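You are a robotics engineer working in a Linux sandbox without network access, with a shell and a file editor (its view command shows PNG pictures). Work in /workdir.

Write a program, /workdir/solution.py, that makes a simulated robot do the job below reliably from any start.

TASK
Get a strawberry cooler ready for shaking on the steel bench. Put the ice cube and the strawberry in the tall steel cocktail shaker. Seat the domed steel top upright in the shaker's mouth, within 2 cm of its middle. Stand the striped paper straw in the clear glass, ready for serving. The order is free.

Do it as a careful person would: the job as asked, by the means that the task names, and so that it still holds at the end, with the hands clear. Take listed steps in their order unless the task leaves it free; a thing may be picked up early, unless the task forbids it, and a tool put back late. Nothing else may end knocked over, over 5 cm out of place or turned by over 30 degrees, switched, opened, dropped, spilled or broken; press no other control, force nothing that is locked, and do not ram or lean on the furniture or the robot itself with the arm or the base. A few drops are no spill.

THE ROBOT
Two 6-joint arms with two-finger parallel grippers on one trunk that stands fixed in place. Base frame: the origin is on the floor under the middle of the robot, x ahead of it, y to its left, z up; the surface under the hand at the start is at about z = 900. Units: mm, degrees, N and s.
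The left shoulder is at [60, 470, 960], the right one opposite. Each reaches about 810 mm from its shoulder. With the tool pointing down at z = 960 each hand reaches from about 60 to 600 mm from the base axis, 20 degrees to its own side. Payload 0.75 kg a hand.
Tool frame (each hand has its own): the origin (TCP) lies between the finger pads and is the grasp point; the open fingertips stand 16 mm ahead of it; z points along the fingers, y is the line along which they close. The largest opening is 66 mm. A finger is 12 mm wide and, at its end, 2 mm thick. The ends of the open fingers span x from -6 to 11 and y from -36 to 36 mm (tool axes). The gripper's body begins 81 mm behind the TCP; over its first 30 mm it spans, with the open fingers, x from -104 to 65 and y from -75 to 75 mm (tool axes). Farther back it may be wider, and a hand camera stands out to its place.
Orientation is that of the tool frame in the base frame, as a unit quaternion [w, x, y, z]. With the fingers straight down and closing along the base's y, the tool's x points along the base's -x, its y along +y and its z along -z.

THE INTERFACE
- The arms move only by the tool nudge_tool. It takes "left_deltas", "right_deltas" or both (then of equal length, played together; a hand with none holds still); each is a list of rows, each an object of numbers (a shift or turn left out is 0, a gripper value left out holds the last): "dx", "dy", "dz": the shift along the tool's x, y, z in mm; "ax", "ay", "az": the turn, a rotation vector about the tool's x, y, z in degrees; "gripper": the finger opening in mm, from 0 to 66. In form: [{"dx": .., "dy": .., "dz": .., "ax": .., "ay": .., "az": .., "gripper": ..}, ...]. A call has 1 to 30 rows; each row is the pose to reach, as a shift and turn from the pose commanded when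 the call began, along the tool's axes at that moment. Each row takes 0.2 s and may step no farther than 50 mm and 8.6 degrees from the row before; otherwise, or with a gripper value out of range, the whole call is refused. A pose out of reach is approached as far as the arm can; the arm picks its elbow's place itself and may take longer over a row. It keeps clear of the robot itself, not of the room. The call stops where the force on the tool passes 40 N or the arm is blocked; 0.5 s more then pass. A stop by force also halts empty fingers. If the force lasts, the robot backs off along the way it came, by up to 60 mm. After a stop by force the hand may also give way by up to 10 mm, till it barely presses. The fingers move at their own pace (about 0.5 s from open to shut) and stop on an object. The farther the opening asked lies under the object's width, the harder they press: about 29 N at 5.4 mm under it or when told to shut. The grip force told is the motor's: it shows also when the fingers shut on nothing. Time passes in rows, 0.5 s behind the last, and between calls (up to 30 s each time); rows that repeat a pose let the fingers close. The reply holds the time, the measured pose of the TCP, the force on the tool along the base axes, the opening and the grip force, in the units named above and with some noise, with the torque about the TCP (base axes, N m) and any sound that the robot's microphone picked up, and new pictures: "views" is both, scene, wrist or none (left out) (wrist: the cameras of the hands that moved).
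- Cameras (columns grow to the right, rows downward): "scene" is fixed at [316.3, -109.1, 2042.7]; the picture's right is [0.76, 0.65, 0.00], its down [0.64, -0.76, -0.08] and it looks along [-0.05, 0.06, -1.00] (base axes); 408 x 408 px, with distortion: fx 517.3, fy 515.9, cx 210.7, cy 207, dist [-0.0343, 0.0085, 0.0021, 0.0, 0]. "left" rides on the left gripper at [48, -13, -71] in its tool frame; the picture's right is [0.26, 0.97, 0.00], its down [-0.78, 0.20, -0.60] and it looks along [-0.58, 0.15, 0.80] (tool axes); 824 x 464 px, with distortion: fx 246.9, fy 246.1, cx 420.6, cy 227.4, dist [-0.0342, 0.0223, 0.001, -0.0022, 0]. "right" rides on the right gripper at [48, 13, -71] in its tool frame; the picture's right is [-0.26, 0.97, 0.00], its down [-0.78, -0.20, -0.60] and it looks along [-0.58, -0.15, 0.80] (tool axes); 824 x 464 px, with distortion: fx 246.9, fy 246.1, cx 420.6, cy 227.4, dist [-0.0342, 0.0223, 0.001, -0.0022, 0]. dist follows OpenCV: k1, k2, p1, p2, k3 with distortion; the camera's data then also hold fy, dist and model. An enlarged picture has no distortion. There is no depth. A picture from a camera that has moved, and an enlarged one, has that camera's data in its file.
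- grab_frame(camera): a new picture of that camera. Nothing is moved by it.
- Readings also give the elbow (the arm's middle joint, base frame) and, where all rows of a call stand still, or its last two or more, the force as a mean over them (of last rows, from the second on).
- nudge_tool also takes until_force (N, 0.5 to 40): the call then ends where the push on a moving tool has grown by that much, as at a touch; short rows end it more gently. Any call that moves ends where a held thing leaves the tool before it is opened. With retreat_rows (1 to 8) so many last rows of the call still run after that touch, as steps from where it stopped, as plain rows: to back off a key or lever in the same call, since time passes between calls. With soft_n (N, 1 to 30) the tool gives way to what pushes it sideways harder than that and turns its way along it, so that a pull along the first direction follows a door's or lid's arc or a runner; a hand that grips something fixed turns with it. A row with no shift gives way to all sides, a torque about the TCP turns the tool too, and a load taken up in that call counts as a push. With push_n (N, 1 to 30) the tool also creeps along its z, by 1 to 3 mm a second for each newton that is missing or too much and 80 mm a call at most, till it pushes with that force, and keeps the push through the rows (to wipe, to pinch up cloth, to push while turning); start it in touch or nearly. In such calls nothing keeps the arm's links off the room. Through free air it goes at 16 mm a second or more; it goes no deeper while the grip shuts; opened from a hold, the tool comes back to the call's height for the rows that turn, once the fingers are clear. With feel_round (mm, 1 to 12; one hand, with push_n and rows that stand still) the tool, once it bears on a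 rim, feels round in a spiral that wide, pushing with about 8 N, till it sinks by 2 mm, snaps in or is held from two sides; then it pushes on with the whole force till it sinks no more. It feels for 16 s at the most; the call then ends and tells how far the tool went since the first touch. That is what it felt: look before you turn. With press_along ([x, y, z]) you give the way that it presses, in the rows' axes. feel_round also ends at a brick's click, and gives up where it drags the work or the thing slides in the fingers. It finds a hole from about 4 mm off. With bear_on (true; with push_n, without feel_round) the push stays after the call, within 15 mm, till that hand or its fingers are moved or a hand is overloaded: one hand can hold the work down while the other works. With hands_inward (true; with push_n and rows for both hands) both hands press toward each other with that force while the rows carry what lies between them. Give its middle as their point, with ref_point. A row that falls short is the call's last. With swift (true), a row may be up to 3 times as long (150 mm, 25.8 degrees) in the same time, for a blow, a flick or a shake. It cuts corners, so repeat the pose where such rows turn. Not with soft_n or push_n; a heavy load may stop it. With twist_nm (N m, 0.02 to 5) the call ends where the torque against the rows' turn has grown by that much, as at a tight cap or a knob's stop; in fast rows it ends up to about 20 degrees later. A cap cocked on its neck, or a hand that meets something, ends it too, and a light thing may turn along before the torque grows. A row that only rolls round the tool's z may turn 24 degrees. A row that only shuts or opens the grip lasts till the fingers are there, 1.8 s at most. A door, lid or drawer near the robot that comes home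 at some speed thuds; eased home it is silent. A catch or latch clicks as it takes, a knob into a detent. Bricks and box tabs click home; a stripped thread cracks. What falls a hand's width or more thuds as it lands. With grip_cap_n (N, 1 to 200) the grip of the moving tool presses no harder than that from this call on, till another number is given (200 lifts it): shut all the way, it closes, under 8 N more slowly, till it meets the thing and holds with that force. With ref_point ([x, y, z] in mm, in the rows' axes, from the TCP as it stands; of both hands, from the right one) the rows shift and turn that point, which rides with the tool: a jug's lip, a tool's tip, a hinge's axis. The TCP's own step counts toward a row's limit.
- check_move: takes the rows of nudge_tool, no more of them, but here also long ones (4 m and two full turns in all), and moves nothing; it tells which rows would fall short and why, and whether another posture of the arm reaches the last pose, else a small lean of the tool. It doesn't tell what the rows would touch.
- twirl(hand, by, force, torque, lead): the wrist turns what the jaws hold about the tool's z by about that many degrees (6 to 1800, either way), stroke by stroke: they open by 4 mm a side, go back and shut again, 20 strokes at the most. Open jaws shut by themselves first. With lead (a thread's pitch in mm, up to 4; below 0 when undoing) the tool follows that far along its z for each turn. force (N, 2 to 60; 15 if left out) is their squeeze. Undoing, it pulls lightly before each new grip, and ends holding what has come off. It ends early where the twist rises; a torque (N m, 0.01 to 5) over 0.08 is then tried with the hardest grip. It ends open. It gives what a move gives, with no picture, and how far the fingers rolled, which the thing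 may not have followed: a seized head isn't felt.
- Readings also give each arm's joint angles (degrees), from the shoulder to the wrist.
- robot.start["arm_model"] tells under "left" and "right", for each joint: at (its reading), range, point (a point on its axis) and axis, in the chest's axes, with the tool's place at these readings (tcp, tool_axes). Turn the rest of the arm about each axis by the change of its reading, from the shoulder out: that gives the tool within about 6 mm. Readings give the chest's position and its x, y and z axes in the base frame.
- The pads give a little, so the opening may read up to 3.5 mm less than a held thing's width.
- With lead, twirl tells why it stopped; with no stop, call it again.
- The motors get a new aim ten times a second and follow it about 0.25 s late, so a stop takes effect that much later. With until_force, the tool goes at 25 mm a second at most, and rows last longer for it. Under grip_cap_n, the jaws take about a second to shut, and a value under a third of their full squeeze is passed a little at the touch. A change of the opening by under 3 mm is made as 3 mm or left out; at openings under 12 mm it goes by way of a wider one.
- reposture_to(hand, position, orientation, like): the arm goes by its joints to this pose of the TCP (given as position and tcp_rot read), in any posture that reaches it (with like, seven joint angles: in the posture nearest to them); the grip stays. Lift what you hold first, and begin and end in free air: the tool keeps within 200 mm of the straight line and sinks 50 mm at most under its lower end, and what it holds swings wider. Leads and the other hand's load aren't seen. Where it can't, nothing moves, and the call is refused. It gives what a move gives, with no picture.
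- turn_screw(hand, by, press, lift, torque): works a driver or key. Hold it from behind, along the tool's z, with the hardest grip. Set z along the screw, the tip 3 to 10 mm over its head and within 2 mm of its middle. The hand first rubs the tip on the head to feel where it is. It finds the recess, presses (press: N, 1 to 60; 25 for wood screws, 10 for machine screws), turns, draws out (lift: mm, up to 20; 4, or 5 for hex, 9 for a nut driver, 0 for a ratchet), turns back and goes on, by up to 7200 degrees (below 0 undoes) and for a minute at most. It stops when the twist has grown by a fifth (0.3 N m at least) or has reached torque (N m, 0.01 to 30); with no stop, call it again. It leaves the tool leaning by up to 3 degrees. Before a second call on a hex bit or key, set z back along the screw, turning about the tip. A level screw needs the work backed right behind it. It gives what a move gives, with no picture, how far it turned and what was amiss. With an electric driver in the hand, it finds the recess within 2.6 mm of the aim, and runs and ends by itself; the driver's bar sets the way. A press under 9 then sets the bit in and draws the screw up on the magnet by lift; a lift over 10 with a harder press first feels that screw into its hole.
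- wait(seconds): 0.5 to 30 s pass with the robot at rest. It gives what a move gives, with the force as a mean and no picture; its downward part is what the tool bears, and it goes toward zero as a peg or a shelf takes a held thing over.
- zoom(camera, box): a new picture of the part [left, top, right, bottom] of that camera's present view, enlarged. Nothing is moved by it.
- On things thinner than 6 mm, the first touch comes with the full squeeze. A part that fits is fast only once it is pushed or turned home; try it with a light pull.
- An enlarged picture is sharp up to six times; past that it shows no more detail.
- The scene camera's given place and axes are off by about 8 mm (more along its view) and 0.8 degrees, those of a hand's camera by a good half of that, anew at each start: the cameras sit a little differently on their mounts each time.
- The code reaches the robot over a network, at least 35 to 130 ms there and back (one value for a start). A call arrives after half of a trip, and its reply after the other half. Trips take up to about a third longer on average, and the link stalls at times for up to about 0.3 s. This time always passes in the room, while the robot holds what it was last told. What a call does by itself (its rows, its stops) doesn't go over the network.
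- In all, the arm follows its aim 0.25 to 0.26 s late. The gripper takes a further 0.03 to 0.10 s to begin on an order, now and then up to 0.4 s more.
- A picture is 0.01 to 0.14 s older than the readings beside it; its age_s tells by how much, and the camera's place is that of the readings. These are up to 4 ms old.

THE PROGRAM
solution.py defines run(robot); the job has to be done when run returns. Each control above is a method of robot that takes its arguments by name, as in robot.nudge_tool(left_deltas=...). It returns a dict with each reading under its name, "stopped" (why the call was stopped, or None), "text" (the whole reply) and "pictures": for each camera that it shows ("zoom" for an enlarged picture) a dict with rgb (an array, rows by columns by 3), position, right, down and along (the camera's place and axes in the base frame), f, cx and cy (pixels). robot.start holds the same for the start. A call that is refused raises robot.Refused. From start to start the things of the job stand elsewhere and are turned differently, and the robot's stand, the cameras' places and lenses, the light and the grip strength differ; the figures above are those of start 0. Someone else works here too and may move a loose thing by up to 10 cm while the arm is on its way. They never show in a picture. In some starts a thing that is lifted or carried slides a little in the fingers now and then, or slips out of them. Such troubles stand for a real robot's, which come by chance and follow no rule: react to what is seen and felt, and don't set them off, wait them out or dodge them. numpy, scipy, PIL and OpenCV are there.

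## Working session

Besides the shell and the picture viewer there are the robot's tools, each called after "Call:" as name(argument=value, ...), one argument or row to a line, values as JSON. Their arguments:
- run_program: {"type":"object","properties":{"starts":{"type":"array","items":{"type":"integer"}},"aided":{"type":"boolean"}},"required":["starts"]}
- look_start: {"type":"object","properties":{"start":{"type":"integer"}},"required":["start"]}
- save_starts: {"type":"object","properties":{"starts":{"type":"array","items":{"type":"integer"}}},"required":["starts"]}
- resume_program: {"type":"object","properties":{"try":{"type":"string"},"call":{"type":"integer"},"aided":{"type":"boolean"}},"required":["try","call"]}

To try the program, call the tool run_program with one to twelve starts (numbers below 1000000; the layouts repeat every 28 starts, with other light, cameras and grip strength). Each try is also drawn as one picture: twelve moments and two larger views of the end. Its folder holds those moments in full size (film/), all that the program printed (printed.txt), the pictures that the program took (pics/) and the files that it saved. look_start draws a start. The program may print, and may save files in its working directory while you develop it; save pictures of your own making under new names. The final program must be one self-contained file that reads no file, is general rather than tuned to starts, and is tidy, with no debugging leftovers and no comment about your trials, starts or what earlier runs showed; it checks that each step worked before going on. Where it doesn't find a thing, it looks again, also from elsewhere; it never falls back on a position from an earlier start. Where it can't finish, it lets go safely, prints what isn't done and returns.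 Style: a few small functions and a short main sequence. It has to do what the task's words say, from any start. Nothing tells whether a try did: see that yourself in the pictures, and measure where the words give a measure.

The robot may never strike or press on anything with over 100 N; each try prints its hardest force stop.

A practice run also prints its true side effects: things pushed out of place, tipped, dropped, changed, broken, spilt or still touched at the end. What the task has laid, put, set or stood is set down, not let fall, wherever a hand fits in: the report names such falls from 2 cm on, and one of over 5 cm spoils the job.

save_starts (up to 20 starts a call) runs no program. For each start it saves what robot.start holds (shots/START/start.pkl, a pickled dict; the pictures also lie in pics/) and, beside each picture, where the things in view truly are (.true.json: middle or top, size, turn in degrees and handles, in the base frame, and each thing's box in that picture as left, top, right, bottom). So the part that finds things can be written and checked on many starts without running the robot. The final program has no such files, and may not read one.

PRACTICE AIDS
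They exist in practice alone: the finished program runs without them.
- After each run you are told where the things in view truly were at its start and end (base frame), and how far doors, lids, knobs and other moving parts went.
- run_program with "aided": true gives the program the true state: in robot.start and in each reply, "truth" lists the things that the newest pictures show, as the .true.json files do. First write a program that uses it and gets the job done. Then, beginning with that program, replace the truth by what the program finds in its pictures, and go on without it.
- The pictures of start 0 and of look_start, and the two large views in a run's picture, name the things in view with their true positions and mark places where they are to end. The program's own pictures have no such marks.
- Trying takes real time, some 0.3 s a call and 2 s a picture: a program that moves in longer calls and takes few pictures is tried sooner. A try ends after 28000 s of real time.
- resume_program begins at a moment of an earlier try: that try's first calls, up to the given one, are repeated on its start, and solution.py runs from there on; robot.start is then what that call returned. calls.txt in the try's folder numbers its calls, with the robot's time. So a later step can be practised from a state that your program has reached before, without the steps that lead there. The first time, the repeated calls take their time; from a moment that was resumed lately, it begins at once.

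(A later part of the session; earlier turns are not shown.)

View /workdir/dev/ends090.png

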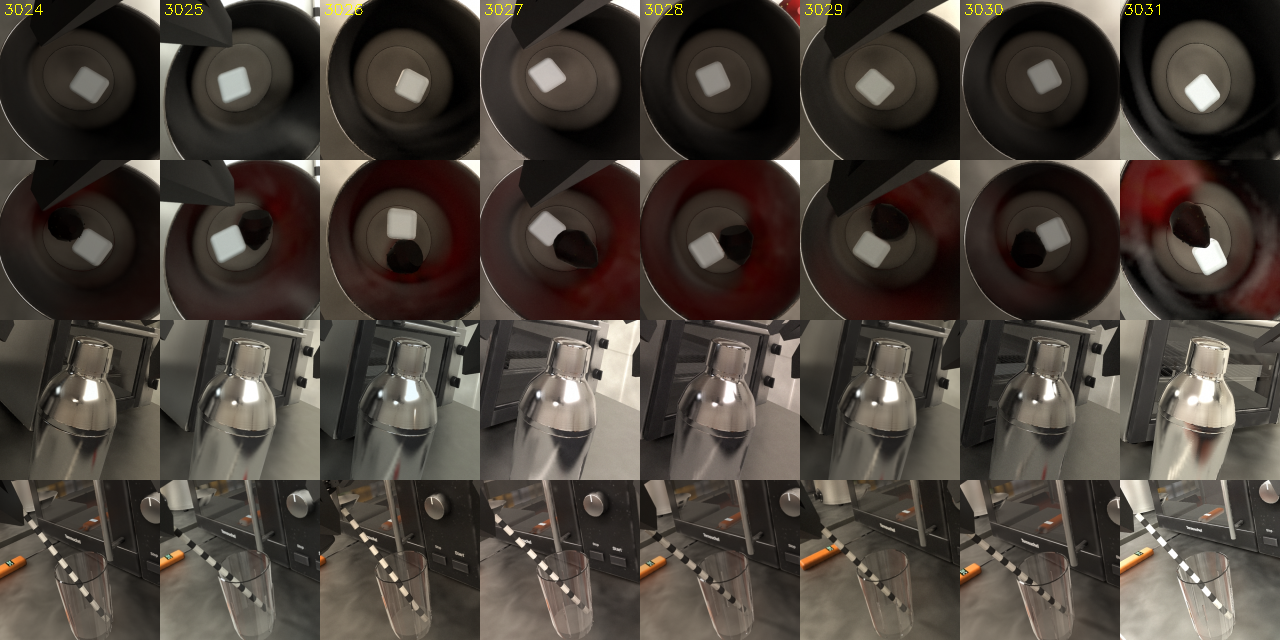

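View /workdir/dev/zs.png

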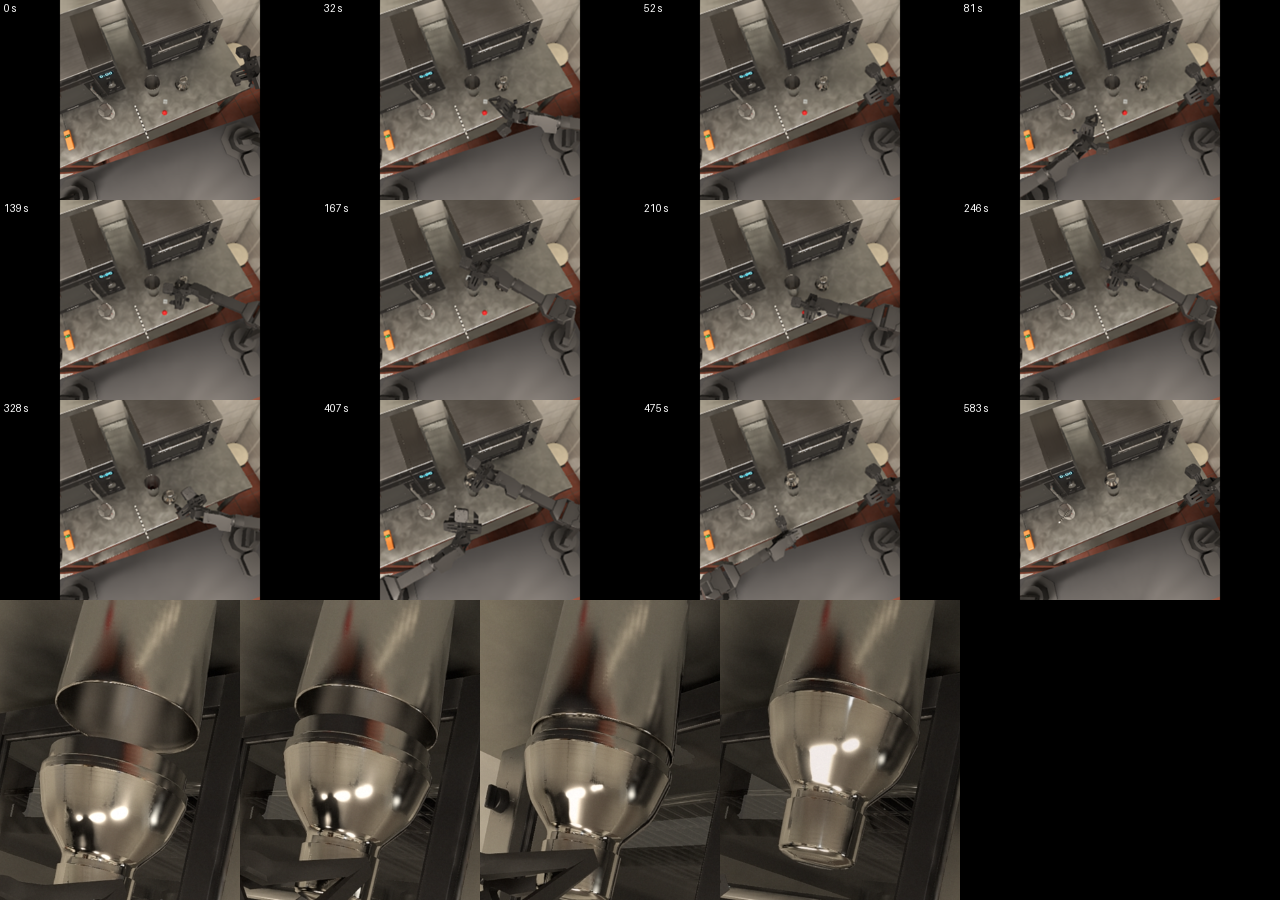

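```bash
cd /workdir && md5sum solution.py dev/final_089.py && python3 -m py_compile solution.py && echo compiled && wc -l solution.py && grep -nE "open\(|pickle|imread|imwrite|np\.load|np\.save|truth|\.save\(" solution.py; grep -n "^import\|^from" solution.py; tail -n 60 solution.py
```

```text
5cf6a1721e66efc9656521247d81a6ba  solution.py
5cf6a1721e66efc9656521247d81a6ba  dev/final_089.py
compiled
1342 solution.py
7:from copy import copy
8:from functools import partial
9:from itertools import chain, product
11:import cv2
12:import numpy as np
13:from numpy.linalg import inv, norm
14:from scipy.optimize import least_squares
15:from scipy.spatial.distance import cdist
16:from scipy.spatial.transform import Rotation


def carry_to_glass(bench):
    arm = bench.approach('straw', plan_straw, 'glass')
    nip(arm)
    bench.things['straw'] = min(both_ways(bench.things['straw']), key=lambda straw: (inv(straw) @ arm.tool)[2, 3])
    take(bench, arm, 'straw')
    check_hold(arm, 1)
    stand = hang_over_glass(bench, arm)
    for rise in (105, 20, 0):
        arm.move(lifted(stand, rise) @ inv(arm.held), 2)
    arm.grip(24, 3)
    arm.load, bench.things['straw'] = None, stand
    arm.move(lifted(arm.tool, 60))
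    arm.grip(66)
    return arm


def stand_straw(bench):
    bench.locate('glass')
    watcher = bench.other(carry_to_glass(bench)) if 'straw' in bench.things else bench.arms[0]
    glass = bench.things['glass']
    for attempt in range(3):
        if sight_straw(bench.observe(watcher, apply(glass, UP * 110), 110, attempt), leaning_straws(glass)) is not None:
            return
    bench.lose('straw')
    raise Trouble('the straw was not seen in the glass')


# ---------------------------------------------------------------- the job

def succeeds(bench, step, tries):
    """Whether a step works within some tries; before each, the hands let go of what they hold."""
    for _ in range(tries):
        try:
            for arm in bench.arms:
                if arm.load:
                    let_go(bench, arm)
            step(bench)
            return True
        except (Trouble, bench.robot.Refused) as trouble:
            print(f'trouble: {trouble}')
    return False


def clear_hands(bench):
    for arm in bench.arms:
        bench.park(arm)


def run(robot):
    bench = Bench(robot)
    ready = succeeds(bench, Bench.survey, 2)
    for task, step in (('put the ice cube in the shaker', partial(put_in_shaker, 'ice')),
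                       ('put the strawberry in the shaker', partial(put_in_shaker, 'strawberry')),
                       ('seat the top', seat_top), ('stand the straw in the glass', stand_straw)):
        if not (ready and succeeds(bench, step, 4)):
            print(f'not done: {task}')
    if not succeeds(bench, clear_hands, 2):
        print('not done: take the hands clear')
```

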